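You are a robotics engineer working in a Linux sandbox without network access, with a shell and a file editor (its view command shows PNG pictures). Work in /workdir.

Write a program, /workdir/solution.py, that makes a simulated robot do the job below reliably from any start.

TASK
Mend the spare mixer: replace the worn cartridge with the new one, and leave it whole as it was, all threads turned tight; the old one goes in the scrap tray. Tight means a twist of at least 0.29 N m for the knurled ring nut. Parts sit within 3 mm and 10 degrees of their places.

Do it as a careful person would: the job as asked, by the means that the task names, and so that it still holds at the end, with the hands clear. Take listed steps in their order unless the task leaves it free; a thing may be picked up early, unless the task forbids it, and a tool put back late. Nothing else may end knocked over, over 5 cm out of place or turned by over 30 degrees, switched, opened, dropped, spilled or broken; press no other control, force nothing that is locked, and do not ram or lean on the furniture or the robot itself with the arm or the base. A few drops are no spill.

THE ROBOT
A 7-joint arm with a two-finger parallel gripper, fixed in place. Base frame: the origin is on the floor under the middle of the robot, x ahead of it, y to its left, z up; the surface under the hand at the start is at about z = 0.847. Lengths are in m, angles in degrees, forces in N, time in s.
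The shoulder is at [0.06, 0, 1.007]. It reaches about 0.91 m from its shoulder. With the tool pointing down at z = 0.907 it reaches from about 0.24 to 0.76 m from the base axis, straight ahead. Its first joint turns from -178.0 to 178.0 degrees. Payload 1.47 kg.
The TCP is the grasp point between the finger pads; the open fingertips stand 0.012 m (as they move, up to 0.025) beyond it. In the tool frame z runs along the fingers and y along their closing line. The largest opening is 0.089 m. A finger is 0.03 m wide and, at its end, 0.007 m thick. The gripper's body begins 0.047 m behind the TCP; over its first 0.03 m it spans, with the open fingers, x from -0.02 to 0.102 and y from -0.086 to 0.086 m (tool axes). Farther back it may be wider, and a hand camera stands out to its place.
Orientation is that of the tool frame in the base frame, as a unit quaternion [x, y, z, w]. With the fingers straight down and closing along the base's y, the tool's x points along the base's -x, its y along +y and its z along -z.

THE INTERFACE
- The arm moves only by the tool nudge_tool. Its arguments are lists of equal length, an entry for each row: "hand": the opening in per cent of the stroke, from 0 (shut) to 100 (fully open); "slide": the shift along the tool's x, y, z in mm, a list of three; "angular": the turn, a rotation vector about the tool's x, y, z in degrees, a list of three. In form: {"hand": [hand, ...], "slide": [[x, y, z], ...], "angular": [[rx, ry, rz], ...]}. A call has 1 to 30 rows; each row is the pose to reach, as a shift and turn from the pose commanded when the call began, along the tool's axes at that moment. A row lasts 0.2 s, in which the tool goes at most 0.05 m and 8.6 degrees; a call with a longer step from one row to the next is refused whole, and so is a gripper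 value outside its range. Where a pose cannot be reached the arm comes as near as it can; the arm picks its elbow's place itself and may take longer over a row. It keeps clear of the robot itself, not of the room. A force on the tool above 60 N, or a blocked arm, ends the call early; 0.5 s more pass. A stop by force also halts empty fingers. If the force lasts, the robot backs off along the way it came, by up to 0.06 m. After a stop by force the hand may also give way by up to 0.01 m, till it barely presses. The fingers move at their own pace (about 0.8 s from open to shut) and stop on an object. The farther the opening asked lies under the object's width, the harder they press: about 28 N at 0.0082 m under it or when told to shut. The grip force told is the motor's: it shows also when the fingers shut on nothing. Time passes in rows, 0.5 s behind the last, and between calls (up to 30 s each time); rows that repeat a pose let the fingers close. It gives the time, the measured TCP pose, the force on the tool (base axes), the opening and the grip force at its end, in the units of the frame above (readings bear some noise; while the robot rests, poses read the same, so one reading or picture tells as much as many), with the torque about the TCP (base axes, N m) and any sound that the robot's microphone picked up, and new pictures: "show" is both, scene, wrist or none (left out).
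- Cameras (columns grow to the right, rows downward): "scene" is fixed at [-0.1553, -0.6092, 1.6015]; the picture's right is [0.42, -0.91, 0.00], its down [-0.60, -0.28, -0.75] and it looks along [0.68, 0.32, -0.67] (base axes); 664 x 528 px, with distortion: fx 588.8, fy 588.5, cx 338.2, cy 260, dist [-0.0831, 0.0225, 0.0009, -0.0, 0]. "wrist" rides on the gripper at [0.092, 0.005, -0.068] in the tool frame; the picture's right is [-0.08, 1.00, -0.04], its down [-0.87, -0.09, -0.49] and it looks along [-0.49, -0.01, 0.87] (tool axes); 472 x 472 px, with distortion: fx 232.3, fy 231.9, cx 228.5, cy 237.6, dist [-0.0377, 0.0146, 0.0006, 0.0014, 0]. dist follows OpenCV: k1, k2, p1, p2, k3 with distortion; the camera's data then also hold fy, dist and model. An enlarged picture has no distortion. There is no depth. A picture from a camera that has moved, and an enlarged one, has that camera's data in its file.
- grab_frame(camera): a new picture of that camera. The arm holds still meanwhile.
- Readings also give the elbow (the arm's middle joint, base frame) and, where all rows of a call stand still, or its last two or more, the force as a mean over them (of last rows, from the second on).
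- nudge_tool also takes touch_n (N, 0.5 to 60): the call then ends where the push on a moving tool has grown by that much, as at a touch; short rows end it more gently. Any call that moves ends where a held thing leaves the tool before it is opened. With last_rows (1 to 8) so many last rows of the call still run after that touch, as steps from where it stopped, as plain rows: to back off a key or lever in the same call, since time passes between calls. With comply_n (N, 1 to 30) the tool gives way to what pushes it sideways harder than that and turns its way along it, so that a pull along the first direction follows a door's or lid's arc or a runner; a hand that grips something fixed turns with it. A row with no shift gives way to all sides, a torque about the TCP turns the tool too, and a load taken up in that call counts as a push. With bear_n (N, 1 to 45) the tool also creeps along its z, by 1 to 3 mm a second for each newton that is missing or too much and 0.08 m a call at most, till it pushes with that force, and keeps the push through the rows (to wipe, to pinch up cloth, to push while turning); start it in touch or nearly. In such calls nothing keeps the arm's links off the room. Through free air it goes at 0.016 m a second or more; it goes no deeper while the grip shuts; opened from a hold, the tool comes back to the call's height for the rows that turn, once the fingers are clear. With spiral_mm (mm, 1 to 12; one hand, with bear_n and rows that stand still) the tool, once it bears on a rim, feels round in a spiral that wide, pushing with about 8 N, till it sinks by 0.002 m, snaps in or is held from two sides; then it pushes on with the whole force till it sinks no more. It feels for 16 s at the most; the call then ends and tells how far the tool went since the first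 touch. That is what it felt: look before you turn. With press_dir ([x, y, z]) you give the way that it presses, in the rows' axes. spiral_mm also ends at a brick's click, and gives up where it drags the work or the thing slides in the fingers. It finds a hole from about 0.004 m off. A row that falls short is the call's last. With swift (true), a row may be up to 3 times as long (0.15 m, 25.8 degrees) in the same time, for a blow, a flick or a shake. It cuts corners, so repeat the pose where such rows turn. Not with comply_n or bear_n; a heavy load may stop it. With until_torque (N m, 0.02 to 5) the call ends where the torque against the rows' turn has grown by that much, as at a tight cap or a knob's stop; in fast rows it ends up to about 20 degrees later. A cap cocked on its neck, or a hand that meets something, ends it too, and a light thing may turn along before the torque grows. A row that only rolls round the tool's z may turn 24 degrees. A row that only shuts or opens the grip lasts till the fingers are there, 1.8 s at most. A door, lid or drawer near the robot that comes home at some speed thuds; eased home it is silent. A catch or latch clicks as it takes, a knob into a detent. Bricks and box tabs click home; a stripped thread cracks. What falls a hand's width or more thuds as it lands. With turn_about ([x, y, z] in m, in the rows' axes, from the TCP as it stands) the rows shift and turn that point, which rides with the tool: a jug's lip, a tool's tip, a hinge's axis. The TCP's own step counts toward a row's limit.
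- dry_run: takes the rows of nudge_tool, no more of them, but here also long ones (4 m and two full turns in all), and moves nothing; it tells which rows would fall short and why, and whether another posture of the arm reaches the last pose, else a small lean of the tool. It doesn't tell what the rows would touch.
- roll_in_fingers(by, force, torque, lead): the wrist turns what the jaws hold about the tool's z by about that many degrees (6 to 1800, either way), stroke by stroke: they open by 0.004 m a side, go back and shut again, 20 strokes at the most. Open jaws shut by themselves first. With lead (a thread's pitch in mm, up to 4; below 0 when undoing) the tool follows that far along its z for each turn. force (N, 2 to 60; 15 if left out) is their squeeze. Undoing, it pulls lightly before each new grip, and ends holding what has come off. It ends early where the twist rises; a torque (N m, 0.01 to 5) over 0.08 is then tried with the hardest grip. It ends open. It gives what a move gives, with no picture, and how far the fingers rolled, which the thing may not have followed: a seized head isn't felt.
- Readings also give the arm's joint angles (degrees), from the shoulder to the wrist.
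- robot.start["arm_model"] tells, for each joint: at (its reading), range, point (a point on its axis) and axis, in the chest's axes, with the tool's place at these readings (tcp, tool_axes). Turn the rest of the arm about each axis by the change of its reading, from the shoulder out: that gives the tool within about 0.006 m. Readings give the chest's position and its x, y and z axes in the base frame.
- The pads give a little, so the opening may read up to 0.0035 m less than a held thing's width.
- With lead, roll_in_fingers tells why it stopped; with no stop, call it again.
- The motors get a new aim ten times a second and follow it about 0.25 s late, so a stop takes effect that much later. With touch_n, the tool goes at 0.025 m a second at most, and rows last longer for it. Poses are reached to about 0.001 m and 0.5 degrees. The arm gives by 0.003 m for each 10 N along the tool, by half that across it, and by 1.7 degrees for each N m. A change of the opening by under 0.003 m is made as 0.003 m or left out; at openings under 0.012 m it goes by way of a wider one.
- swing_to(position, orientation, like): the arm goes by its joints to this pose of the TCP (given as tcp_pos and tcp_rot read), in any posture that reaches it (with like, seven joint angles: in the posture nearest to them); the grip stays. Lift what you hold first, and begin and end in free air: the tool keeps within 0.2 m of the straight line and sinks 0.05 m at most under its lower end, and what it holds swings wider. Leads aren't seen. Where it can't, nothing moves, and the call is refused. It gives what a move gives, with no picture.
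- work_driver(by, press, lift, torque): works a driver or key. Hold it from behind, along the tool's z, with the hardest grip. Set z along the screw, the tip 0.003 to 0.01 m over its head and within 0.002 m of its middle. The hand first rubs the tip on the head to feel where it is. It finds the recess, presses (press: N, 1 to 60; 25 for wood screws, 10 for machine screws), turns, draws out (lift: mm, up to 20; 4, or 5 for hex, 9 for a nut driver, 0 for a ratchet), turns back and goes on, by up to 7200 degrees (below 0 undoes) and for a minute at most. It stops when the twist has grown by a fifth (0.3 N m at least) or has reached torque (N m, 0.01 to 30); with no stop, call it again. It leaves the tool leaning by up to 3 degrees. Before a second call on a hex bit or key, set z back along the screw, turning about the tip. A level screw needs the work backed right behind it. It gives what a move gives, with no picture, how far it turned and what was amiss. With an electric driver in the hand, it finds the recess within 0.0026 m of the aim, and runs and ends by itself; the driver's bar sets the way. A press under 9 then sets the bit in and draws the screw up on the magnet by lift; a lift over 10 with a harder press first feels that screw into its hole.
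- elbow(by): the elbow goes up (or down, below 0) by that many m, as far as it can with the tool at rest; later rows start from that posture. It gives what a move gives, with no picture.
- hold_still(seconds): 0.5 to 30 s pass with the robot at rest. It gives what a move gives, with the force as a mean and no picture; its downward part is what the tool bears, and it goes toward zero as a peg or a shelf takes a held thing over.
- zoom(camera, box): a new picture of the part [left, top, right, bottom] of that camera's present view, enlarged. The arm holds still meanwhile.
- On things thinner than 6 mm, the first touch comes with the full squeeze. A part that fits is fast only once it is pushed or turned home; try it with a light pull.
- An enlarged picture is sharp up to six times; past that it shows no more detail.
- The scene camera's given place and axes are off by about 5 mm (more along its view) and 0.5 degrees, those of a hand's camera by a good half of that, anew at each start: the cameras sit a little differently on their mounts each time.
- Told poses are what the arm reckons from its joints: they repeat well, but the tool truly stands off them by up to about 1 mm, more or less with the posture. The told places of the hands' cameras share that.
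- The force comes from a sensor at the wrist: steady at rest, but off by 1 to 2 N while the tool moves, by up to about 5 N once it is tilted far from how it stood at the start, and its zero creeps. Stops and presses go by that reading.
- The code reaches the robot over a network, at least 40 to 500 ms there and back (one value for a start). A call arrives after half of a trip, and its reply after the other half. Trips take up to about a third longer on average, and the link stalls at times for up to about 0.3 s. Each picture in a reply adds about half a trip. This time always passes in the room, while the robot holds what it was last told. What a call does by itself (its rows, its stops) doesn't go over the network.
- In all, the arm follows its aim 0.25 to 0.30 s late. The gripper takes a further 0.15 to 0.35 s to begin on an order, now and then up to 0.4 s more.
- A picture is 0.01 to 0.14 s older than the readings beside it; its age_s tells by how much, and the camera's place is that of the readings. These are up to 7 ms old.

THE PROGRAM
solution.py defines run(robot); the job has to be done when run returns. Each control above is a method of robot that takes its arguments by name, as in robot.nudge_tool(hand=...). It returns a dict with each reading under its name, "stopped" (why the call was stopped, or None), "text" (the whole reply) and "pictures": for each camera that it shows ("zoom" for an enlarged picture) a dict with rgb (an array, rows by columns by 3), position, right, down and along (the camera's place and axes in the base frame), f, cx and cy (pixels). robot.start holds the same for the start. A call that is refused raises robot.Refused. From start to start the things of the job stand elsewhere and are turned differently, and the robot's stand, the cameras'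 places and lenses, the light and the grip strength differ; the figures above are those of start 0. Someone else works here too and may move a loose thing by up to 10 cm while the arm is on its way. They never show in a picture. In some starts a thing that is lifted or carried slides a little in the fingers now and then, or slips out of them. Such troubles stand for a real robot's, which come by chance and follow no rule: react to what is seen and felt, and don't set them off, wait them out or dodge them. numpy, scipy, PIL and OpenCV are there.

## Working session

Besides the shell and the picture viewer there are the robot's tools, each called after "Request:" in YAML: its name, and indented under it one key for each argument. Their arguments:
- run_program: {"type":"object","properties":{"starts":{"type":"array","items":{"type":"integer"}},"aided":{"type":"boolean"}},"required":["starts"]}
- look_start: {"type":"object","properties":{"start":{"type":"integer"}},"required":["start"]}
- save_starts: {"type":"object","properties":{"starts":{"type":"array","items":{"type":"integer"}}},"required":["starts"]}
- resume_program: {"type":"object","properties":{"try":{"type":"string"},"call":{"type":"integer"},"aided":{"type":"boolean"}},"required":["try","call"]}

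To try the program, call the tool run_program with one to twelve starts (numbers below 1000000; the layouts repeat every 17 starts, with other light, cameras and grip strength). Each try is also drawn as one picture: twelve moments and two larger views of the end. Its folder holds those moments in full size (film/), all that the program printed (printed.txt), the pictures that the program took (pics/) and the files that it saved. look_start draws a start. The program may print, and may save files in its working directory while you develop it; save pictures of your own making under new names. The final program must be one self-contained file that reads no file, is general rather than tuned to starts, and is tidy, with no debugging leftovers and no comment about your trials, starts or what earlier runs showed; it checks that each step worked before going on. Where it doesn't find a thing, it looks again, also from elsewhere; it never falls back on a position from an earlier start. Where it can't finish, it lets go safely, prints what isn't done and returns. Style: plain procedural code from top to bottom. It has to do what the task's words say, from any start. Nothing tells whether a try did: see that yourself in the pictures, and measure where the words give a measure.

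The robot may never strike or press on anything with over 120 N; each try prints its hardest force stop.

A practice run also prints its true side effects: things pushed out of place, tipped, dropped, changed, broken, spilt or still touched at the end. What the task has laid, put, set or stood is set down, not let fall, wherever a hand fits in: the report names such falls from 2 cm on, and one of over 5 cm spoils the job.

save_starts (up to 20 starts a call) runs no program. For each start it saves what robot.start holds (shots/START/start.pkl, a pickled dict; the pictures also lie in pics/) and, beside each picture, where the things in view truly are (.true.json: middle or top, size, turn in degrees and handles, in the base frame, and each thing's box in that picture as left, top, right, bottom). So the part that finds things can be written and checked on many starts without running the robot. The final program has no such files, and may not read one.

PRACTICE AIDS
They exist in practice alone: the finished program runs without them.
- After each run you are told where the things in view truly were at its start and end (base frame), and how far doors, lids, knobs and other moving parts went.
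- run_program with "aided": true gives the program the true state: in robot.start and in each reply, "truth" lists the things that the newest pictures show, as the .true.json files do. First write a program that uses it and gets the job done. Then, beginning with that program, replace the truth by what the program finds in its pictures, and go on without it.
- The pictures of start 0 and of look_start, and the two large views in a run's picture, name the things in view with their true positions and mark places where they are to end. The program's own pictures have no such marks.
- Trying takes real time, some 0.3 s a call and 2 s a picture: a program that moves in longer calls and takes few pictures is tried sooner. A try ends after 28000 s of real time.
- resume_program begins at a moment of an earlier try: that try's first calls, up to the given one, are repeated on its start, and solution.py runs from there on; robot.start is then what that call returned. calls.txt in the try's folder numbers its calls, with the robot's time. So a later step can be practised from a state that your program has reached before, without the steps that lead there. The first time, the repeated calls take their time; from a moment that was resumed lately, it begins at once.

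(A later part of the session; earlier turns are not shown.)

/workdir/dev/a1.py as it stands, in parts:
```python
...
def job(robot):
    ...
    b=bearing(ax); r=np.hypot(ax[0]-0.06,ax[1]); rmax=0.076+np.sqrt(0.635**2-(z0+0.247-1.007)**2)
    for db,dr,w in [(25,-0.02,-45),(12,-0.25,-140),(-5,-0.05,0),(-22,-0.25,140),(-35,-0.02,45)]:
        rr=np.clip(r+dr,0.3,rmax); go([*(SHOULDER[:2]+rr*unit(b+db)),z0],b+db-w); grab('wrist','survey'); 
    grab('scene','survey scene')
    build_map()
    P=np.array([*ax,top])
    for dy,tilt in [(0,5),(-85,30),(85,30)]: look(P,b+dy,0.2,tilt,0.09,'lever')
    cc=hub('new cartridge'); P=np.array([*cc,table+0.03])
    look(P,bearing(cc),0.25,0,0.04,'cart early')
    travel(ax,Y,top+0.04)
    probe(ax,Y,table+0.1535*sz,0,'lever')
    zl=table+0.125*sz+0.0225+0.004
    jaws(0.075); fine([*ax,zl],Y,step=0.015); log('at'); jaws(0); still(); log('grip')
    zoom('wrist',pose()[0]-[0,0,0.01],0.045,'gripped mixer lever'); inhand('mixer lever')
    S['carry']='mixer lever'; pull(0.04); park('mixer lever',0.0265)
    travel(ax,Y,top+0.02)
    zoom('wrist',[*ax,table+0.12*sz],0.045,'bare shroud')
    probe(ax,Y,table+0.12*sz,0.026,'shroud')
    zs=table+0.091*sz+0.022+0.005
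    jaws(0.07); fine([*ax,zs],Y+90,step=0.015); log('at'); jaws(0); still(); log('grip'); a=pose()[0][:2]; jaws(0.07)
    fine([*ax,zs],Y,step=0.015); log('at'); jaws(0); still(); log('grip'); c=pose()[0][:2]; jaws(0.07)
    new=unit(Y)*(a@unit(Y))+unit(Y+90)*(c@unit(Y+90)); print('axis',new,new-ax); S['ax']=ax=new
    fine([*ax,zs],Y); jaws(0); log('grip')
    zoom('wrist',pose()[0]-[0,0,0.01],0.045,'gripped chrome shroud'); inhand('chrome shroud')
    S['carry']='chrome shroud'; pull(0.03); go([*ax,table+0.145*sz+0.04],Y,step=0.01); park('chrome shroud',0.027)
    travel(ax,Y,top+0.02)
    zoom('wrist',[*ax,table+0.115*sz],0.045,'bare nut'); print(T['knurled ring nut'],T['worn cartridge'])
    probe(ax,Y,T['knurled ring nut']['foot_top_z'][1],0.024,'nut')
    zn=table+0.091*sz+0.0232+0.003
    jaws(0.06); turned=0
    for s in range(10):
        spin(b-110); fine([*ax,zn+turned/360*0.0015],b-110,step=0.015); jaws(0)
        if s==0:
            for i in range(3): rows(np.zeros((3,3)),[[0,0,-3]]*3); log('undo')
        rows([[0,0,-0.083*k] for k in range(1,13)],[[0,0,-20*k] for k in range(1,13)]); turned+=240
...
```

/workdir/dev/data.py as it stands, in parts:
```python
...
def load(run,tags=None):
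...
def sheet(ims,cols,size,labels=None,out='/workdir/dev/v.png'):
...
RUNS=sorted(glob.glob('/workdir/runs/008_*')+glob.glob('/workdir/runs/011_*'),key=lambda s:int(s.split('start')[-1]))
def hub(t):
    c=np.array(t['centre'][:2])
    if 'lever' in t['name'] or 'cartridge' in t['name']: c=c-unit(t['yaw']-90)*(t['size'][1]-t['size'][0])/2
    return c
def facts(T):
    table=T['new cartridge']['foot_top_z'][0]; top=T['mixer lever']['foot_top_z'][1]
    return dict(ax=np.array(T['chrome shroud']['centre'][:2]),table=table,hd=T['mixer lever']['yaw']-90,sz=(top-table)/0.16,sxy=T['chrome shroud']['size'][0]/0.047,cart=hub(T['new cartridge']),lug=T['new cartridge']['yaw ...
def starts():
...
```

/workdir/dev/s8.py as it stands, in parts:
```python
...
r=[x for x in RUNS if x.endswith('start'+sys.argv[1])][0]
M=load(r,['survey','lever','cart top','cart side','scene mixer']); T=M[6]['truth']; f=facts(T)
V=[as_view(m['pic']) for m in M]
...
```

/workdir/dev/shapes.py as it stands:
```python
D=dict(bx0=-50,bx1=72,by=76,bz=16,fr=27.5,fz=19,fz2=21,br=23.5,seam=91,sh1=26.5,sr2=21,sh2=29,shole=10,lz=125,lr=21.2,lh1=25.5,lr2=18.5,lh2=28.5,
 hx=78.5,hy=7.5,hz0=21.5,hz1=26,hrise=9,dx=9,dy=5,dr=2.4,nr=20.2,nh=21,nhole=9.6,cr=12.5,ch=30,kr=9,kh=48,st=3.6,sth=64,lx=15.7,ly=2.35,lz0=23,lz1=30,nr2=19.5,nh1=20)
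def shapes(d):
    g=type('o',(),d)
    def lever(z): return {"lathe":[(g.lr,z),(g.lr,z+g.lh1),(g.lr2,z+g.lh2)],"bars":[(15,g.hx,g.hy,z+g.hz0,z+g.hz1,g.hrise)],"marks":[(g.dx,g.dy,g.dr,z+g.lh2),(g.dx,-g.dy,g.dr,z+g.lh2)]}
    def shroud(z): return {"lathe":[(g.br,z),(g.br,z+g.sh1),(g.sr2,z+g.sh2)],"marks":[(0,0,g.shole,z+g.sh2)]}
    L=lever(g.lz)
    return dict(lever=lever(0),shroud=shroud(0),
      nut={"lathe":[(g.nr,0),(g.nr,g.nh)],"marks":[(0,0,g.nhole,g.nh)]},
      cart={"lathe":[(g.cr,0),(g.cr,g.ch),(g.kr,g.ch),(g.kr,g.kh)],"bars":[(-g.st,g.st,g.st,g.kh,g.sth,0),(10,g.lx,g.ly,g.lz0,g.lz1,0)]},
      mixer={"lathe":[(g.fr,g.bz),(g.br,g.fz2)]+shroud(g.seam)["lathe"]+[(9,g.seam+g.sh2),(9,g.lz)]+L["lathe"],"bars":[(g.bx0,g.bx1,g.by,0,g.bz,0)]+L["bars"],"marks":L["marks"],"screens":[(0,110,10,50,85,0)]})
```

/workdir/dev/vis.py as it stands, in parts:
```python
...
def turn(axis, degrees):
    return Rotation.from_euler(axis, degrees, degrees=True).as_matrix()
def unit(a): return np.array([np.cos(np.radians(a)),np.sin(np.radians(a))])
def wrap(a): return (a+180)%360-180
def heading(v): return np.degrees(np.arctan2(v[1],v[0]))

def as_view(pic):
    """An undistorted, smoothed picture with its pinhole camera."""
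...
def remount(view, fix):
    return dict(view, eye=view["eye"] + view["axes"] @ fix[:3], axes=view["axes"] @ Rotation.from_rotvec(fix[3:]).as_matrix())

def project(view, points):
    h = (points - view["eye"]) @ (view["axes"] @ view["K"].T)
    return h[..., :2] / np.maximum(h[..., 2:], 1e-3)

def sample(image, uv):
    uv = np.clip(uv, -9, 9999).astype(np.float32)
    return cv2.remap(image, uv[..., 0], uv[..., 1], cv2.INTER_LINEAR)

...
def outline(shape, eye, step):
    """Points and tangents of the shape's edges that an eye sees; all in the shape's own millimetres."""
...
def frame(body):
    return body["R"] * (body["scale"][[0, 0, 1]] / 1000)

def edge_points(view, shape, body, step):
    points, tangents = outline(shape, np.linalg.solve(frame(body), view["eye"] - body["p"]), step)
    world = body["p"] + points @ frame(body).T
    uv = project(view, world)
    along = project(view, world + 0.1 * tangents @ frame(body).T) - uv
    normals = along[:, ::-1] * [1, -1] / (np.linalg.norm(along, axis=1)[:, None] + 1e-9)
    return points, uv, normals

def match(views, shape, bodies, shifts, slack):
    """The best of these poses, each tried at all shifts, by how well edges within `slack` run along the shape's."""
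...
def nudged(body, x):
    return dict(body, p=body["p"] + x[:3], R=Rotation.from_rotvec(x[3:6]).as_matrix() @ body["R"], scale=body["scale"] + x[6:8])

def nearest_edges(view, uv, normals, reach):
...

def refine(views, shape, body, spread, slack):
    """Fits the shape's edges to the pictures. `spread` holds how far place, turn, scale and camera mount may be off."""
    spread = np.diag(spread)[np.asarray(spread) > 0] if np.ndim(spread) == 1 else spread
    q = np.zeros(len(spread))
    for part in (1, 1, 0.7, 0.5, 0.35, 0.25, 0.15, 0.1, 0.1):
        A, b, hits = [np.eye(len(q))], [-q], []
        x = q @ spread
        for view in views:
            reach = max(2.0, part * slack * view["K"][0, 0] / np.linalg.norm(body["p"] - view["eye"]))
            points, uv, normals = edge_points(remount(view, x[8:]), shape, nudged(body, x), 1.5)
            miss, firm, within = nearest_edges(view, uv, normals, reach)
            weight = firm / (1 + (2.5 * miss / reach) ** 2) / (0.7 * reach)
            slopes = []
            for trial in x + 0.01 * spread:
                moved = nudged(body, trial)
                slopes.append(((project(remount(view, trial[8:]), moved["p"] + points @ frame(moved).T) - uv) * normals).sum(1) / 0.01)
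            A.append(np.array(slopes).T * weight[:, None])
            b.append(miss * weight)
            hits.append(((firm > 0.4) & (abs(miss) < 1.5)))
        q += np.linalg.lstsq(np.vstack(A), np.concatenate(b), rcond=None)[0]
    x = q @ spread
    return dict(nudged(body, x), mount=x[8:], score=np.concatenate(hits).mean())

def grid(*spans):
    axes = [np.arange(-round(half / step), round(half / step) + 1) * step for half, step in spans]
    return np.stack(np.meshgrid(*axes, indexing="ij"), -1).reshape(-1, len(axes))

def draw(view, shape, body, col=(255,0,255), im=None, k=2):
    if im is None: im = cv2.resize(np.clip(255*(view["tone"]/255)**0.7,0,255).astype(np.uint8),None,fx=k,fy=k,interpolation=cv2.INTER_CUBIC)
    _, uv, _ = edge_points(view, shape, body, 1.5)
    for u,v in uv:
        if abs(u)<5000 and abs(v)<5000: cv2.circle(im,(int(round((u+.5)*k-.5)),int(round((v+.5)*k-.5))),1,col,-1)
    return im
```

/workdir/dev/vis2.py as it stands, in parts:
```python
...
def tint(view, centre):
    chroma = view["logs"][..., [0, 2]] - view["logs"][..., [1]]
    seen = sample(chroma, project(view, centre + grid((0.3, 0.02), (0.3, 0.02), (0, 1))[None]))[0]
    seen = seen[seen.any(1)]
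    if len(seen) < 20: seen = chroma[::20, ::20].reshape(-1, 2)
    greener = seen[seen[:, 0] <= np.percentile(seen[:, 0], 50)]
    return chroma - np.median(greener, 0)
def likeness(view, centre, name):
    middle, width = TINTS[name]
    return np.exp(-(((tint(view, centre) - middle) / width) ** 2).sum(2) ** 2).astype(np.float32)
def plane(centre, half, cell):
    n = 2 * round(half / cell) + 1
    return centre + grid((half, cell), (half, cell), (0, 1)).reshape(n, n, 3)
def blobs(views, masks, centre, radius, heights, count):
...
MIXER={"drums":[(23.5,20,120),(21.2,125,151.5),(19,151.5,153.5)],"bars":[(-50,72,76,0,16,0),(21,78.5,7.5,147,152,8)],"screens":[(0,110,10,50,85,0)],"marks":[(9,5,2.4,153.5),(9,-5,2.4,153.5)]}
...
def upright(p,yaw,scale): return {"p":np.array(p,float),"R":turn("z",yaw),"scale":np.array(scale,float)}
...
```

View /workdir/dev/v.png

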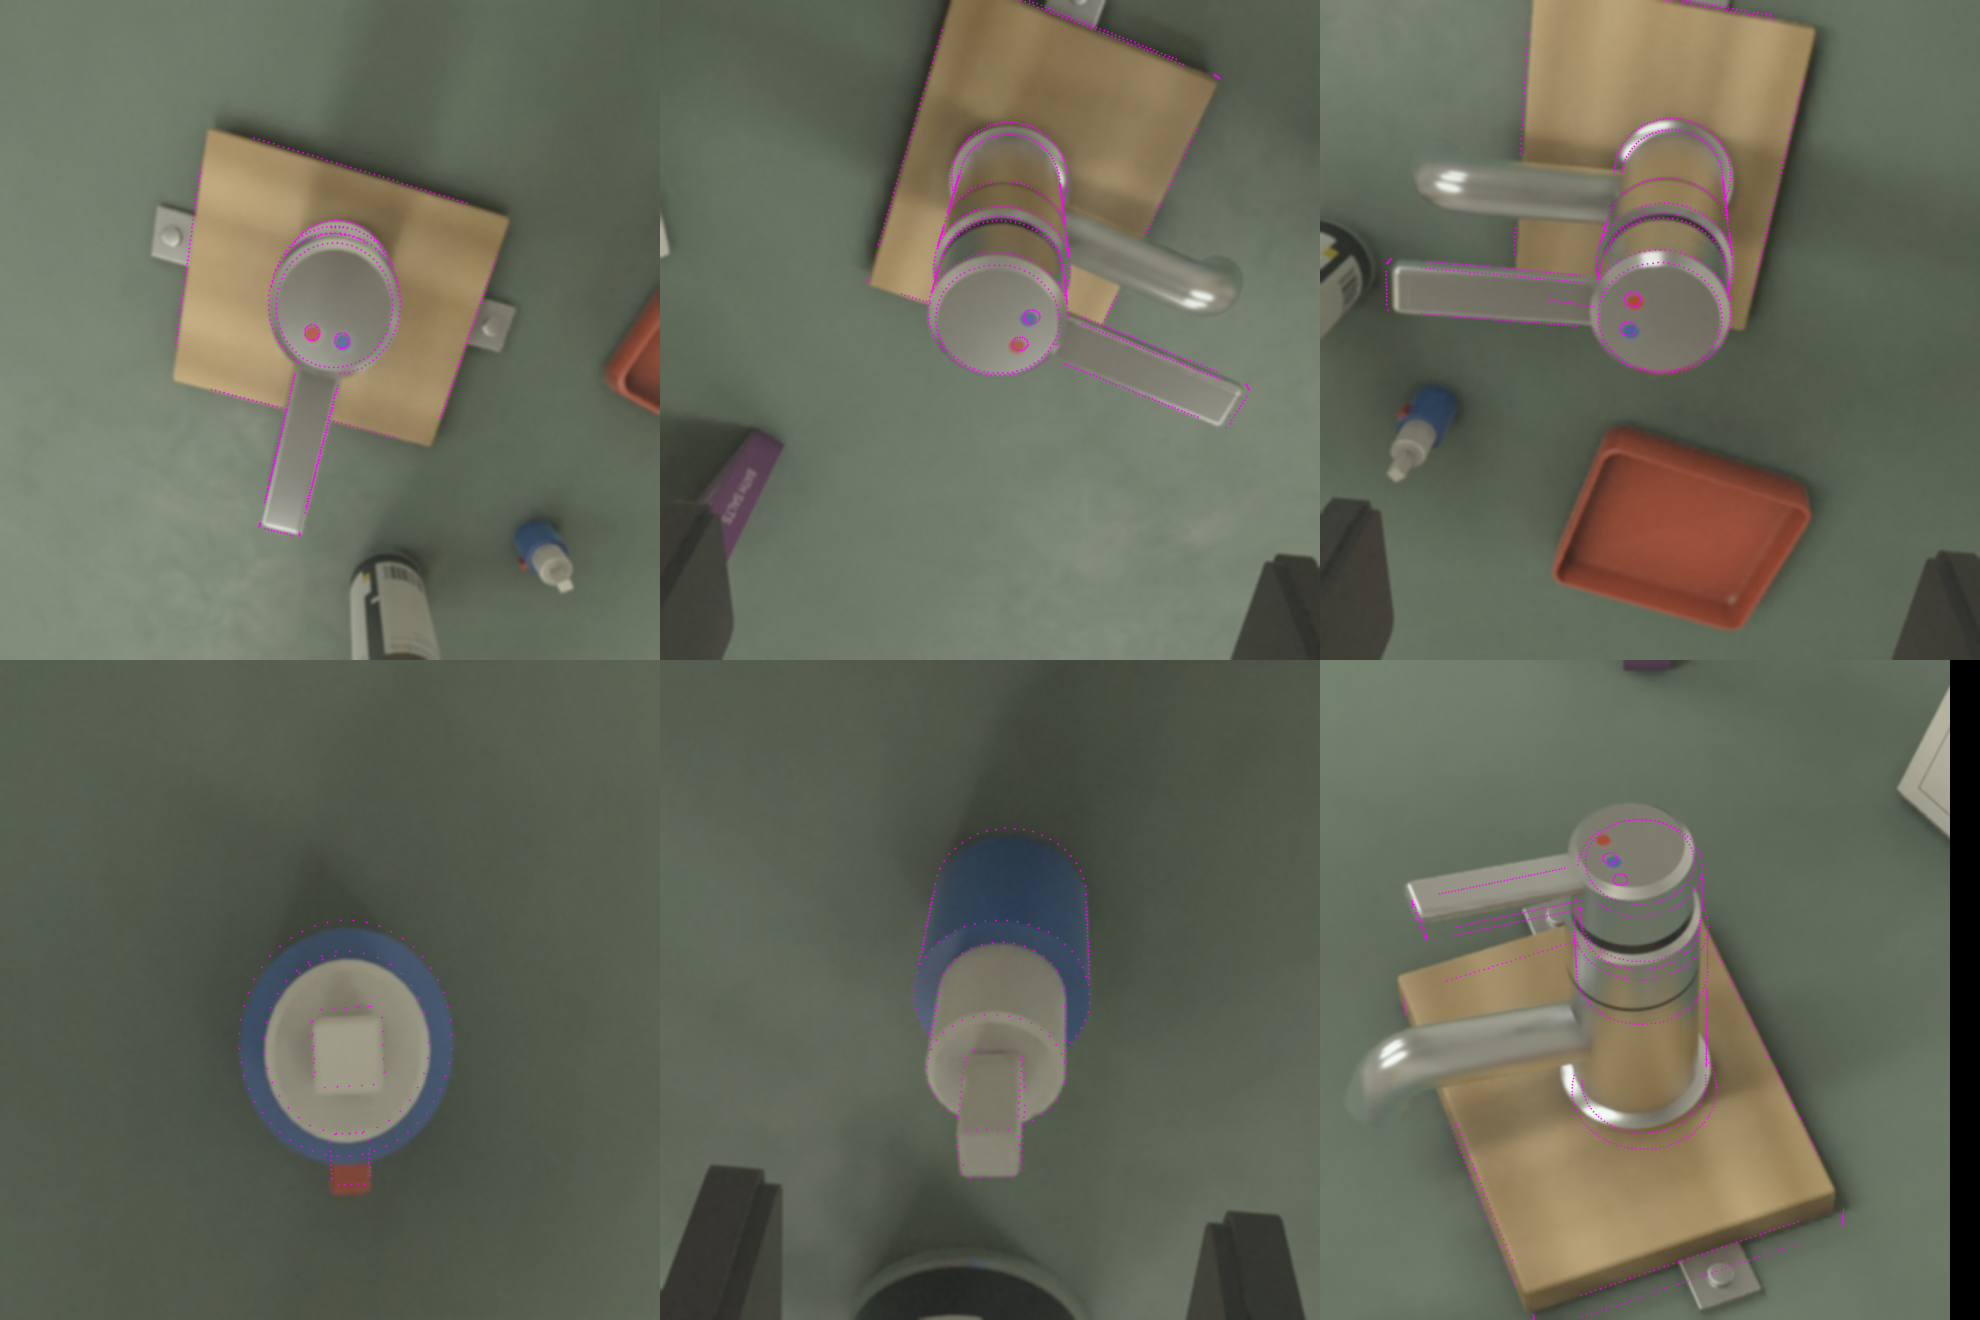

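```bash
cd /workdir/dev; cat > cal.py <<'E'
from data import *; from vis2 import *; from shapes import *
from scipy.spatial import cKDTree
import sys
np.set_printoptions(precision=2,suppress=True,linewidth=220)
NAME={'mixer lever':'lever','chrome shroud':'shroud','knurled ring nut':'nut','new cartridge':'cart','worn cartridge':'cart'}
obs=[]
for ri,r in enumerate(RUNS):
    M=load(r); f=facts([m for m in M if m['tag']=='lever'][0]['truth'])
    for m in M:
        tag=m['tag']; T=m['truth']; sc=[f['sxy'],f['sz']]
        if tag in('survey','lever','gripped mixer lever'): sh='mixer'; b=upright(np.r_[f['ax'],f['table']],f['hd'],sc)
        elif tag in('cart top','cart side','cart early'): t=T['new cartridge']; sh='cart'; b=upright(np.r_[hub(t),f['table']],t['yaw']-90,sc)
        elif tag.split()[0] in('refetch','lifted','low') and ' '.join(tag.split()[1:]) in NAME and 'cartridge' not in tag:
            t=T[' '.join(tag.split()[1:])]; sh=NAME[t['name']]; b=upright(np.r_[hub(t),t['foot_top_z'][0]],t['yaw']-90,sc)
        else: continue
        v=as_view(m['pic']); v={k:v[k] for k in('K','eye','axes','tone','grain')}; v['slope']=v['tone'][...,0]; v['tone']=v['tone'].astype(np.float16); v['slope']=v['tone'][...,0]
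        obs.append(dict(run=ri,tag=tag,sh=sh,b=b,v=v,loc=np.zeros(3)))
print(len(obs), M[5]['truth']['mixer lever'],M[5]['truth']['chrome shroud'])
keys=[k for k in D if k not in('fz','nr2','nh1')]; d0=np.array([D[k] for k in keys],float); d=d0.copy()
sig=np.array([0.1 if k in('br',) else 0.3 if k in('seam','lz','sth') else 1.5 for k in keys])
RS=np.array(MOUNT+[0.0007]*3+[0.006,0.004]); LS=np.array([0.0005,0.0005,0.006])
run=np.zeros((len(RUNS),11)); nk=len(keys)
def setup(o,rx,lx):
    v=remount(remount(o['v'],rx[:6]),np.r_[lx[:2],0,0,0,0]); b=nudged(o['b'],np.r_[rx[6:9],0,0,lx[2],rx[9:11]]); return v,b
for it,slack in enumerate([5,4,3,2,2,1.5,1.5,1,1,0.7,0.7,0.5,0.5]):
    N=nk+11*len(RUNS); H=np.eye(N); g=-np.r_[(d-d0)/sig,(run/RS).ravel()]
    SH=shapes(dict(D,**dict(zip(keys,d)))); SP=[shapes(dict(D,**dict(zip(keys,d+0.02*np.eye(nk)[i])))) for i in range(nk)] if it>2 else None
    keep=[]; hits={}
    for o in obs:
        if it<2 and o['sh']!='mixer': continue
        rx=run[o['run']]; v,b=setup(o,rx,o['loc']); v=dict(v,tone=v['tone'].astype(np.float32))
        reach=max(2,slack*1e-3*v['K'][0,0]/np.linalg.norm(b['p']-v['eye']))
        pts,uv,n=edge_points(v,SH[o['sh']],b,1.5)
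        miss,firm,within=nearest_edges(v,uv,n,reach); w=firm/(1+(2.5*miss/reach)**2)/(1.2*reach)
        hits.setdefault(o['tag'],[]).append(((firm>0.4)&(abs(miss)<1.5)).mean())
        J=np.zeros((len(pts),nk+14))
        if SP:
            eye=np.linalg.solve(frame(b),v['eye']-b['p'])
            for i in range(nk):
                if SP[i][o['sh']]==SH[o['sh']]: continue
                p2,_=outline(SP[i][o['sh']],eye,1.5); dist,j=cKDTree(p2).query(pts)
                J[:,i]=((project(v,b['p']+p2[j]@frame(b).T)-uv)*n).sum(1)/0.02*sig[i]*(dist<0.1)
        for i in range(14):
            e=np.eye(14)[i]*0.01; v2,b2=setup(o,rx+e[:11]*RS,o['loc']+e[11:]*LS)
            J[:,nk+i]=((project(v2,b2['p']+pts@frame(b2).T)-uv)*n).sum(1)/0.01
        J*=w[:,None]; h=J.T@J; gg=J.T@(miss*w); h[-3:,-3:]+=np.eye(3); gg[-3:]-=o['loc']/LS
        idx=np.r_[np.arange(nk),nk+11*o['run']+np.arange(11)]; inv=np.linalg.inv(h[-3:,-3:])
        H[np.ix_(idx,idx)]+=h[:-3,:-3]-h[:-3,-3:]@inv@h[-3:,:-3]; g[idx]+=gg[:-3]-h[:-3,-3:]@inv@gg[-3:]
        keep.append((o,idx,inv,h[-3:,:-3],gg[-3:]))
    x=np.linalg.solve(H,g); d+=x[:nk]*sig; run+=x[nk:].reshape(-1,11)*RS
    for o,idx,inv,c,gl in keep: o['loc']+=inv@(gl-c@x[idx])*LS
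    print(it,{k:round(float(np.mean(v)),2) for k,v in hits.items()},flush=True)
print({k:round(float(x),2) for k,x in zip(keys,d)})
print(run*1000)
for t in hits: print(t,np.std([o['loc'] for o in obs if o['tag']==t],0)*1000,np.mean([o['loc'] for o in obs if o['tag']==t],0)*1000,np.min(hits[t]).round(2))
pickle.dump((dict(D,**dict(zip(keys,d))),run),open('cal.pkl','wb'))
E
time python3 cal.py
```

```text
307 {'name': 'mixer lever', 'centre': [0.226, -0.489, 0.902], 'size': [0.041, 0.095, 0.033], 'yaw': -168.0, 'tilt': 0, 'foot_top_z': [0.886, 0.919]} {'name': 'chrome shroud', 'centre': [0.232, -0.515, 0.868], 'size': [0.045, 0.045, 0.027], 'yaw': -168.0, 'tilt': 0, 'foot_top_z': [0.854, 0.881]}
0 {'survey': 0.69, 'lever': 0.42, 'gripped mixer lever': 0.16}
1 {'survey': 0.72, 'lever': 0.5, 'gripped mixer lever': 0.21}
2 {'survey': 0.74, 'lever': 0.57, 'cart early': 0.18, 'gripped mixer lever': 0.25, 'low mixer lever': 0.23, 'low chrome shroud': 0.19, 'low knurled ring nut': 0.27, 'cart top': 0.17, 'cart side': 0.2, 'refetch knurled ring nut': 0.23, 'lifted knurled ring nut': 0.28, 'refetch chrome shroud': 0.2, 'lifted chrome shroud': 0.24, 'refetch mixer lever': 0.26, 'lifted mixer lever': 0.22}
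3 {'survey': 0.75, 'lever': 0.61, 'cart early': 0.3, 'gripped mixer lever': 0.29, 'low mixer lever': 0.33, 'low chrome shroud': 0.25, 'low knurled ring nut': 0.35, 'cart top': 0.26, 'cart side': 0.32, 'refetch knurled ring nut': 0.32, 'lifted knurled ring nut': 0.33, 'refetch chrome shroud': 0.27, 'lifted chrome shroud': 0.29, 'refetch mixer lever': 0.33, 'lifted mixer lever': 0.32}
4 {'survey': 0.77, 'lever': 0.63, 'cart early': 0.36, 'gripped mixer lever': 0.32, 'low mixer lever': 0.38, 'low chrome shroud': 0.31, 'low knurled ring nut': 0.42, 'cart top': 0.33, 'cart side': 0.4, 'refetch knurled ring nut': 0.39, 'lifted knurled ring nut': 0.36, 'refetch chrome shroud': 0.34, 'lifted chrome shroud': 0.35, 'refetch mixer lever': 0.39, 'lifted mixer lever': 0.36}
5 {'survey': 0.78, 'lever': 0.65, 'cart early': 0.44, 'gripped mixer lever': 0.35, 'low mixer lever': 0.45, 'low chrome shroud': 0.39, 'low knurled ring nut': 0.53, 'cart top': 0.39, 'cart side': 0.47, 'refetch knurled ring nut': 0.48, 'lifted knurled ring nut': 0.41, 'refetch chrome shroud': 0.42, 'lifted chrome shroud': 0.43, 'refetch mixer lever': 0.43, 'lifted mixer lever': 0.41}
6 {'survey': 0.79, 'lever': 0.67, 'cart early': 0.49, 'gripped mixer lever': 0.36, 'low mixer lever': 0.5, 'low chrome shroud': 0.46, 'low knurled ring nut': 0.56, 'cart top': 0.45, 'cart side': 0.51, 'refetch knurled ring nut': 0.57, 'lifted knurled ring nut': 0.46, 'refetch chrome shroud': 0.51, 'lifted chrome shroud': 0.48, 'refetch mixer lever': 0.48, 'lifted mixer lever': 0.44}
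7 {'survey': 0.79, 'lever': 0.68, 'cart early': 0.53, 'gripped mixer lever': 0.38, 'low mixer lever': 0.55, 'low chrome shroud': 0.56, 'low knurled ring nut': 0.59, 'cart top': 0.51, 'cart side': 0.59, 'refetch knurled ring nut': 0.64, 'lifted knurled ring nut': 0.54, 'refetch chrome shroud': 0.6, 'lifted chrome shroud': 0.56, 'refetch mixer lever': 0.54, 'lifted mixer lever': 0.48}
8 {'survey': 0.8, 'lever': 0.69, 'cart early': 0.57, 'gripped mixer lever': 0.39, 'low mixer lever': 0.57, 'low chrome shroud': 0.63, 'low knurled ring nut': 0.61, 'cart top': 0.53, 'cart side': 0.64, 'refetch knurled ring nut': 0.66, 'lifted knurled ring nut': 0.57, 'refetch chrome shroud': 0.64, 'lifted chrome shroud': 0.6, 'refetch mixer lever': 0.55, 'lifted mixer lever': 0.52}
9 {'survey': 0.8, 'lever': 0.7, 'cart early': 0.61, 'gripped mixer lever': 0.39, 'low mixer lever': 0.61, 'low chrome shroud': 0.65, 'low knurled ring nut': 0.63, 'cart top': 0.54, 'cart side': 0.67, 'refetch knurled ring nut': 0.67, 'lifted knurled ring nut': 0.6, 'refetch chrome shroud': 0.67, 'lifted chrome shroud': 0.62, 'refetch mixer lever': 0.56, 'lifted mixer lever': 0.56}
10 {'survey': 0.81, 'lever': 0.71, 'cart early': 0.62, 'gripped mixer lever': 0.4, 'low mixer lever': 0.61, 'low chrome shroud': 0.66, 'low knurled ring nut': 0.63, 'cart top': 0.56, 'cart side': 0.69, 'refetch knurled ring nut': 0.67, 'lifted knurled ring nut': 0.62, 'refetch chrome shroud': 0.68, 'lifted chrome shroud': 0.63, 'refetch mixer lever': 0.57, 'lifted mixer lever': 0.58}
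11 {'survey': 0.81, 'lever': 0.72, 'cart early': 0.62, 'gripped mixer lever': 0.39, 'low mixer lever': 0.62, 'low chrome shroud': 0.68, 'low knurled ring nut': 0.64, 'cart top': 0.57, 'cart side': 0.7, 'refetch knurled ring nut': 0.67, 'lifted knurled ring nut': 0.64, 'refetch chrome shroud': 0.69, 'lifted chrome shroud': 0.65, 'refetch mixer lever': 0.57, 'lifted mixer lever': 0.61}
12 {'survey': 0.81, 'lever': 0.73, 'cart early': 0.63, 'gripped mixer lever': 0.4, 'low mixer lever': 0.62, 'low chrome shroud': 0.68, 'low knurled ring nut': 0.64, 'cart top': 0.58, 'cart side': 0.7, 'refetch knurled ring nut': 0.67, 'lifted knurled ring nut': 0.65, 'refetch chrome shroud': 0.7, 'lifted chrome shroud': 0.67, 'refetch mixer lever': 0.57, 'lifted mixer lever': 0.61}
{'bx0': -50.55, 'bx1': 71.06, 'by': 75.9, 'bz': 14.86, 'fr': 27.76, 'fz2': 24.11, 'br': 23.75, 'seam': 91.31, 'sh1': 25.2, 'sr2': 21.76, 'sh2': 28.6, 'shole': 9.79, 'lz': 124.6, 'lr': 21.28, 'lh1': 25.32, 'lr2': 18.26, 'lh2': 28.44, 'hx': 78.39, 'hy': 7.23, 'hz0': 21.1, 'hz1': 23.52, 'hrise': 10.46, 'dx': 8.28, 'dy': 5.08, 'dr': 2.33, 'nr': 20.61, 'nh': 21.18, 'nhole': 9.6, 'cr': 12.66, 'ch': 29.75, 'kr': 9.14, 'kh': 46.95, 'st': 3.48, 'sth': 63.84, 'lx': 16.0, 'ly': 2.37, 'lz0': 22.27, 'lz1': 29.52}
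[[  0.13  -0.07   3.22   1.53   1.06   2.34   0.85   0.07   0.14   6.27   1.36]
 [ -1.52  -0.76   0.09   0.12   2.98   2.87   0.59   0.24   0.01   6.06  -0.04]
 [ -0.43   0.43  -0.62  -6.44  -3.25  -3.33  -0.06   0.39  -0.06  -8.81   1.03]
 [ -0.33  -1.94  -4.54  -1.67  -1.88  -2.89  -0.06   0.29  -0.19  -4.42  -4.39]
 [  1.12   0.18  -0.15   0.17   2.88   0.91   0.11   0.12  -0.     0.64   0.44]
 [ -1.18  -1.63  -2.45  -2.77   3.05   1.42  -0.76  -0.23  -0.09 -10.13  -0.92]
 [ -0.25  -0.06   0.66   1.46   5.58  -0.14   0.22   0.     0.03   3.6   -1.66]
 [ -1.24  -1.15   1.97  -4.04   2.51  -5.41   0.24  -0.89   0.11   6.64  -1.89]
 [ -1.22   1.06   0.1    1.42  -0.5    4.95   0.44   0.61  -0.04   5.49   2.77]
 [  0.9   -0.54   1.17   1.7   -4.72  -6.4    0.15  -0.41   0.04   9.5   -0.29]
 [ -2.31   0.76  -3.58   0.45   4.14  -3.85  -0.19   0.15  -0.18   5.33  -0.5 ]
 [ -0.32   0.34   0.57  -0.5    6.79  -4.45  -0.25   0.34   0.01  -3.24   1.77]
 [  0.19  -0.06  -2.75  -1.06   1.92   0.32   0.02  -0.65  -0.14   0.05  -0.65]
 [ -2.18  -1.73   0.17   1.32   3.39  -0.97   0.14  -0.07   0.07   7.55  -3.48]
 [ -0.82   1.42  -1.84  -3.03   4.1    1.16  -0.47   0.05  -0.11  -5.88   0.66]]
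survey [0.27 0.27 1.51] [0.06 0.07 0.04] 0.37
lever [0.29 0.34 3.95] [ 0.09 -0.03  0.27] 0.28
cart early [0.3  0.28 0.57] [-0.21 -0.02  0.17] 0.11
gripped mixer lever [0.22 0.36 5.07] [ 0.14 -0.16  0.24] 0.14
low mixer lever [0.3  0.19 4.56] [ 0.11 -0.09  0.  ] 0.12
low chrome shroud [0.2  0.17 0.  ] [0.02 0.05 0.  ] 0.21
low knurled ring nut [0.22 0.19 0.  ] [-0.04  0.02  0.  ] 0.13
cart top [0.24 0.32 0.59] [-0.07  0.01  0.19] 0.15
cart side [0.25 0.31 0.36] [-0.22  0.1   0.04] 0.15
refetch knurled ring nut [0.24 0.27 0.  ] [-0.15 -0.02  0.  ] 0.13
lifted knurled ring nut [0.3 0.3 0. ] [ 0.03 -0.08 -0.  ] 0.12
refetch chrome shroud [0.21 0.24 0.  ] [-0.12 -0.05 -0.  ] 0.11
lifted chrome shroud [0.33 0.21 0.  ] [ 0.   -0.03  0.  ] 0.19
refetch mixer lever [0.29 0.24 4.23] [-0.01  0.05 -0.1 ] 0.09
lifted mixer lever [0.29 0.27 3.79] [-0.07 -0.04 -0.14] 0.12
real	2m54.463s
user	2m53.619s
sys	0m0.815s
```

```bash
cd /workdir/dev; python3 - <<'E'
s=open('vis.py').read()
a=s.index('def refine'); b=s.index('def grid')
s=s[:a]+'''def refine(views, shape, body, spread, slack):
    """Fits the shape's edges to the pictures. `spread` holds how far place, turn, scale and camera mount may be off."""
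    spread = np.diag(np.r_[spread, np.zeros(14 - len(spread)), [0.0004] * 2 * len(views)])
    spread = spread[spread.any(1)]
    q = np.zeros(len(spread))
    for part in (1, 1, 1, 0.7, 0.7, 0.5, 0.5, 0.35, 0.25, 0.2, 0.15, 0.1, 0.1):
        A, b, hits = [np.eye(len(q))], [-q], []
        x = q @ spread
        for i, view in enumerate(views):
            reach = max(2.0, part * slack * view["K"][0, 0] / np.linalg.norm(body["p"] - view["eye"]))
            cameras = [remount(view, t[8:14] + np.r_[t[14 + 2 * i:16 + 2 * i], 0, 0, 0, 0]) for t in (x, *(x + 0.01 * spread))]
            points, uv, normals = edge_points(cameras[0], shape, nudged(body, x), 1.5)
            miss, firm, within = nearest_edges(view, uv, normals, reach)
            weight = firm / (1 + (2 * miss / reach) ** 2) / (1.2 + 0.15 * reach)
            slopes = []
            for camera, trial in zip(cameras[1:], x + 0.01 * spread):
                moved = nudged(body, trial)
                slopes.append(((project(camera, moved["p"] + points @ frame(moved).T) - uv) * normals).sum(1) / 0.01)
            A.append(np.array(slopes).T * weight[:, None])
            b.append(miss * weight)
            hits.append(((firm > 0.4) & (abs(miss) < 1.5)))
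        q += np.linalg.lstsq(np.vstack(A), np.concatenate(b), rcond=None)[0]
    x = q @ spread
    return dict(nudged(body, x), mount=x[8:14], score=np.concatenate(hits).mean(), each=[h.mean() for h in hits], off=x[14:])

'''+s[b:]
open('vis.py','w').write(s)
s=open('shapes.py').read()
s=s.replace("def shapes","D.update({'bx0': -50.55, 'bx1': 71.06, 'by': 75.9, 'bz': 14.86, 'fr': 27.76, 'fz2': 24.11, 'br': 23.75, 'seam': 91.31, 'sh1': 25.2, 'sr2': 21.76, 'sh2': 28.6, 'shole': 9.79, 'lz': 124.6, 'lr': 21.28, 'lh1': 25.32, 'lr2': 18.26, 'lh2': 28.44, 'hx': 78.39, 'hy': 7.23, 'hz0': 21.1, 'hz1': 23.52, 'hrise': 10.46, 'dx': 8.28, 'dy': 5.08, 'dr': 2.33, 'nr': 20.61, 'nh': 21.18, 'nhole': 9.6, 'cr': 12.66, 'ch': 29.75, 'kr': 9.14, 'kh': 46.95, 'st': 3.48, 'sth': 63.84, 'lx': 16.0, 'ly': 2.37, 'lz0': 22.27, 'lz1': 29.52})\ndef shapes")
open('shapes.py','w').write(s)
s=open('vis2.py').read()
a=s.index('BOARD='); 
s=s[:a]+'''from shapes import *
SH=shapes(D); MIXER=SH['mixer']
BOARD={"bars":[(-61,61,76,0,15,0)]}
MOUNT=[0.0015,0.0015,0.003,0.004,0.004,0.004]
def upright(p,yaw,scale): return {"p":np.array(p,float),"R":turn("z",yaw),"scale":np.array(scale,float)}
def rough_mixer(views,place):
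    poses=[upright(place,yaw,[s,s]) for yaw in range(0,180,6) for s in (0.88,0.97,1.07)]
    board=match(views,BOARD,poses,grid((0.056,0.008),(0.056,0.008),(0.06,0.012)),0.005)[0]
    board=refine(views,BOARD,board,[0.02]*3+[0,0,0.1,0.1,0]+MOUNT,0.012)
    seen=[remount(v,board["mount"]) for v in views]
    poses=[]
    for yaw in heading(board["R"][:,0])+np.array([0,180]):
        for tall in np.arange(0.78,1.2,0.02):
            poses.append(upright(board["p"]-[*(0.01*board["scale"][0]*unit(yaw)),0],yaw,[board["scale"][0],tall]))
    mixer=match(seen,MIXER,poses,grid((0.004,0.002),(0.004,0.002),(0.009,0.003)),0.0015)[0]
    return board,refine(views,MIXER,mixer,[0.01]*3+[0,0,0.05,0.05,0.05]+MOUNT,0.006)
def err(b,f): return np.r_[(b['p']-np.r_[f['ax'],f['table']])*1000,wrap(heading(b['R'][:,0])-f['hd']),100*(b['scale']-[f['sxy'],f['sz']]),b['score']]
'''
open('vis2.py','w').write(s)
E
cat > s7.py <<'E'
from data import *; from vis2 import *
import time
np.set_printoptions(precision=2,suppress=True,linewidth=220)
ims=[]; out={}
for r in RUNS:
    M=load(r,['survey','survey scene','lever','gripped mixer lever']); T=M[7]['truth']; f=facts(T); f['sxy']=M[-1]['gap']/0.0422
    V=[as_view(m['pic']) for m in M]
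    q=np.r_[f['ax']+[0.05,-0.05],M[0]['tcp'][0][2]-0.375]
    t=time.process_time(); B=blobs(V[:6],[likeness(v,q,'wood') for v in V[:6]],q,0.06,np.arange(-0.12,0.15,0.01),2)
    b,m=rough_mixer(V[:5],B[0][1]+[0,0,0.015])
    t1=time.process_time()-t
    c=refine([remount(v,m['mount']) for v in V[:5]+V[6:9]],MIXER,m,[0.01]*3+[0,0,0.05,0.05,0.05]+MOUNT,0.006)
    print(r[-7:],round(b['score'],2),err(m,f),round(t1,1),'|',err(c,f),(c['mount']+m['mount'])*1000,np.array(c['each'][5:]))
    out[r]=(c,c['mount']+m['mount'])
    ims+=[draw(remount(V[7],c['mount']+m['mount']),MIXER,c)]
sheet(ims,5,400); pickle.dump(out,open('fits.pkl','wb'))
E
time python3 s7.py
```

```text
_start1 0.87 [ 1.64 -0.07  3.91 -0.09 -0.4   0.12  0.88] 9.0 | [ 1.1   0.42  4.11 -0.04 -0.69 -0.02  0.87] [ 1.14  1.96  4.69  0.05 -0.42  4.17] [0.92 0.82 0.81]
_start8 0.87 [ 1.58 -0.02 -2.44 -0.31  0.53  0.44  0.89] 8.1 | [ 1.    0.49  0.18 -0.1   0.12  0.07  0.88] [-1.45 -0.64 -0.7   0.2   3.2   1.46] [0.95 0.82 0.84]
start16 0.86 [ 1.08 -0.47 -6.51 -0.22  0.63  1.03  0.77] 8.0 | [ 0.9   0.17 -5.71 -0.06  0.45  0.66  0.8 ] [-2.27  0.55  1.66  0.33  0.59 -2.15] [0.95 0.85 0.83]
start17 0.69 [-0.03  0.53 -1.43 -0.4  -0.06 -0.46  0.82] 7.5 | [ 0.31  0.51 -0.89 -0.35  0.17 -0.32  0.84] [-0.23 -2.23 -4.64 -1.19 -1.61 -3.75] [0.95 0.87 0.82]
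start19 0.82 [ 0.65  0.08 -0.69  0.18 -0.3   0.46  0.85] 7.1 | [ 0.55  0.28 -0.44  0.26 -0.43  0.35  0.84] [ 1.06 -0.    0.01  0.12  3.52 -1.31] [0.88 0.82 0.83]
start20 0.67 [-2.1  -2.42  1.2  -0.32 -1.03 -0.88  0.79] 7.3 | [-1.52 -1.4   1.28 -0.66 -0.47 -0.53  0.82] [-1.31 -2.05 -4.17 -2.88  4.08  1.1 ] [0.95 0.88 0.8 ]
start21 0.81 [ 0.35  0.75  0.97  0.24  0.04 -0.63  0.85] 7.3 | [ 0.25  0.45  0.74  0.03 -0.04 -0.29  0.84] [-0.01  0.35  1.05  1.84  5.52 -1.65] [0.85 0.85 0.78]
start22 0.87 [ 1.38 -2.61 -2.74  0.31  0.97  1.17  0.88] 7.1 | [-0.29 -1.27  1.11  0.48  0.04  0.34  0.87] [-1.7   0.11  1.79 -3.12  3.15 -3.43] [0.95 0.85 0.81]
start23 0.89 [ 1.03  0.81 -1.48 -0.08 -0.07  0.56  0.88] 7.2 | [ 0.75  0.58 -1.46 -0.35 -0.14  0.4   0.88] [-2.49  2.29  4.46  3.26  1.95  3.92] [0.9  0.85 0.84]
start24 0.86 [ 0.45 -0.94 -0.34  0.86  0.43 -0.13  0.79] 7.2 | [ 0.42 -0.47  0.65  1.    0.24 -0.25  0.83] [ 0.59 -0.57 -0.7   0.2  -3.76 -5.07] [0.94 0.9  0.87]
start26 0.84 [-1.12 -0.6  -4.31 -0.23  0.11  0.34  0.73] 7.4 | [-0.01  0.22 -4.1   0.14 -0.12  0.39  0.8 ] [-2.51 -0.82 -1.55  0.8   4.75 -3.83] [0.96 0.9  0.9 ]
start27 0.73 [-0.08 -0.4  -6.43  0.6   0.07 -0.17  0.77] 7.2 | [ 0.04  0.22 -5.37  0.75 -0.41 -0.31  0.83] [ 3.33 -0.03  0.2  -1.6   1.3  -5.63] [0.95 0.83 0.81]
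start28 0.83 [-0.21 -0.91 -2.46  0.04  0.12 -0.52  0.86] 6.9 | [ 0.05 -0.86 -2.24 -0.17  0.24 -0.31  0.85] [-0.1  -0.73 -1.62 -0.5   2.78 -0.13] [0.94 0.83 0.79]
start29 0.85 [ 0.93 -0.81  0.97 -0.06  0.78  0.04  0.82] 7.4 | [ 0.47 -0.5   1.19  0.09  0.45  0.39  0.81] [-2.12 -0.77 -2.55  1.15  2.86  0.79] [0.88 0.79 0.78]
start30 0.86 [ 0.62  0.3  -3.14  0.83 -0.01 -0.26  0.9 ] 7.5 | [-0.37  0.12 -2.39  0.25 -0.13 -0.2   0.89] [-0.15  0.19  0.91 -3.3   2.69  2.07] [0.97 0.85 0.82]
real	1m55.574s
user	2m27.297s
sys	0m2.659s
```

```bash
cd /workdir/dev; cat >> vis2.py <<'E'
CELL=0.005
def disc(r): return cv2.getStructuringElement(cv2.MORPH_ELLIPSE,(2*r+1,2*r+1))
def bare_table(view, centre):
    """The wide, smooth stretches of a picture that have the table's colour."""
    plain = (np.linalg.norm(tint(view, centre), axis=2) < 0.13) & (view["slope"] < 0.022 + 2 * view["grain"])
    count, labels, stats, _ = cv2.connectedComponentsWithStats(cv2.erode(plain.astype(np.uint8), disc(2)), connectivity=4)
    areas = stats[:, cv2.CC_STAT_AREA] * (np.arange(count) > 0)
    return cv2.dilate((areas > 0.3 * areas.max())[labels].astype(np.uint8), disc(4))
def carve(views, centre):
    masks=[bare_table(v,centre) for v in views]
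    cells=plane(centre,0.55,CELL)
    solid=np.ones(cells.shape[:2],np.uint8); heights=np.zeros(solid.shape,np.float32)
    for level in np.arange(0.005,0.32,0.01):
        votes=sum(sample(mask,project(view,cells+[0,0,level])) for view,mask in zip(views,masks))
        solid=cv2.dilate(solid,disc(1))&(votes<2)
        heights[solid>0]=level+0.01
    return heights,masks
E
cat > s9.py <<'E'
from data import *; from vis2 import *
import sys
F=pickle.load(open('fits.pkl','rb')); ims=[]
for r in RUNS:
    if r.split('start')[-1] not in sys.argv[1:]: continue
    M=load(r,['survey','survey scene']); T=M[-1]['truth']; c,mount=F[r]
    V=[remount(as_view(m['pic']),mount) for m in M[:5]]+[as_view(M[5]['pic'])]
    H,masks=carve(V,c['p'])
    for v,m in zip(V,masks): ims.append(v['tone']*1.3*(1-0.6*m[...,None]*[0,0,1]))
    im=cv2.applyColorMap((H/0.33*255).astype(np.uint8),cv2.COLORMAP_TURBO)[...,::-1].copy(); ims.append(im)
    print(r[-7:],[round(v['grain'],4) for v in V])
sheet(ims,7,285)
E
python3 s9.py 1 17 22 23 27 30
```

```text
_start1 [np.float32(0.0091), np.float32(0.0088), np.float32(0.0114), np.float32(0.0093), np.float32(0.0112), np.float32(0.0103)]
start17 [np.float32(0.0079), np.float32(0.0074), np.float32(0.009), np.float32(0.0074), np.float32(0.0086), np.float32(0.0064)]
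start22 [np.float32(0.0088), np.float32(0.0092), np.float32(0.0101), np.float32(0.0087), np.float32(0.0103), np.float32(0.0088)]
start23 [np.float32(0.0074), np.float32(0.0069), np.float32(0.0085), np.float32(0.0068), np.float32(0.008), np.float32(0.0071)]
start27 [np.float32(0.0069), np.float32(0.007), np.float32(0.0074), np.float32(0.0069), np.float32(0.0076), np.float32(0.0054)]
start30 [np.float32(0.0076), np.float32(0.0075), np.float32(0.008), np.float32(0.0081), np.float32(0.0091), np.float32(0.0061)]
```

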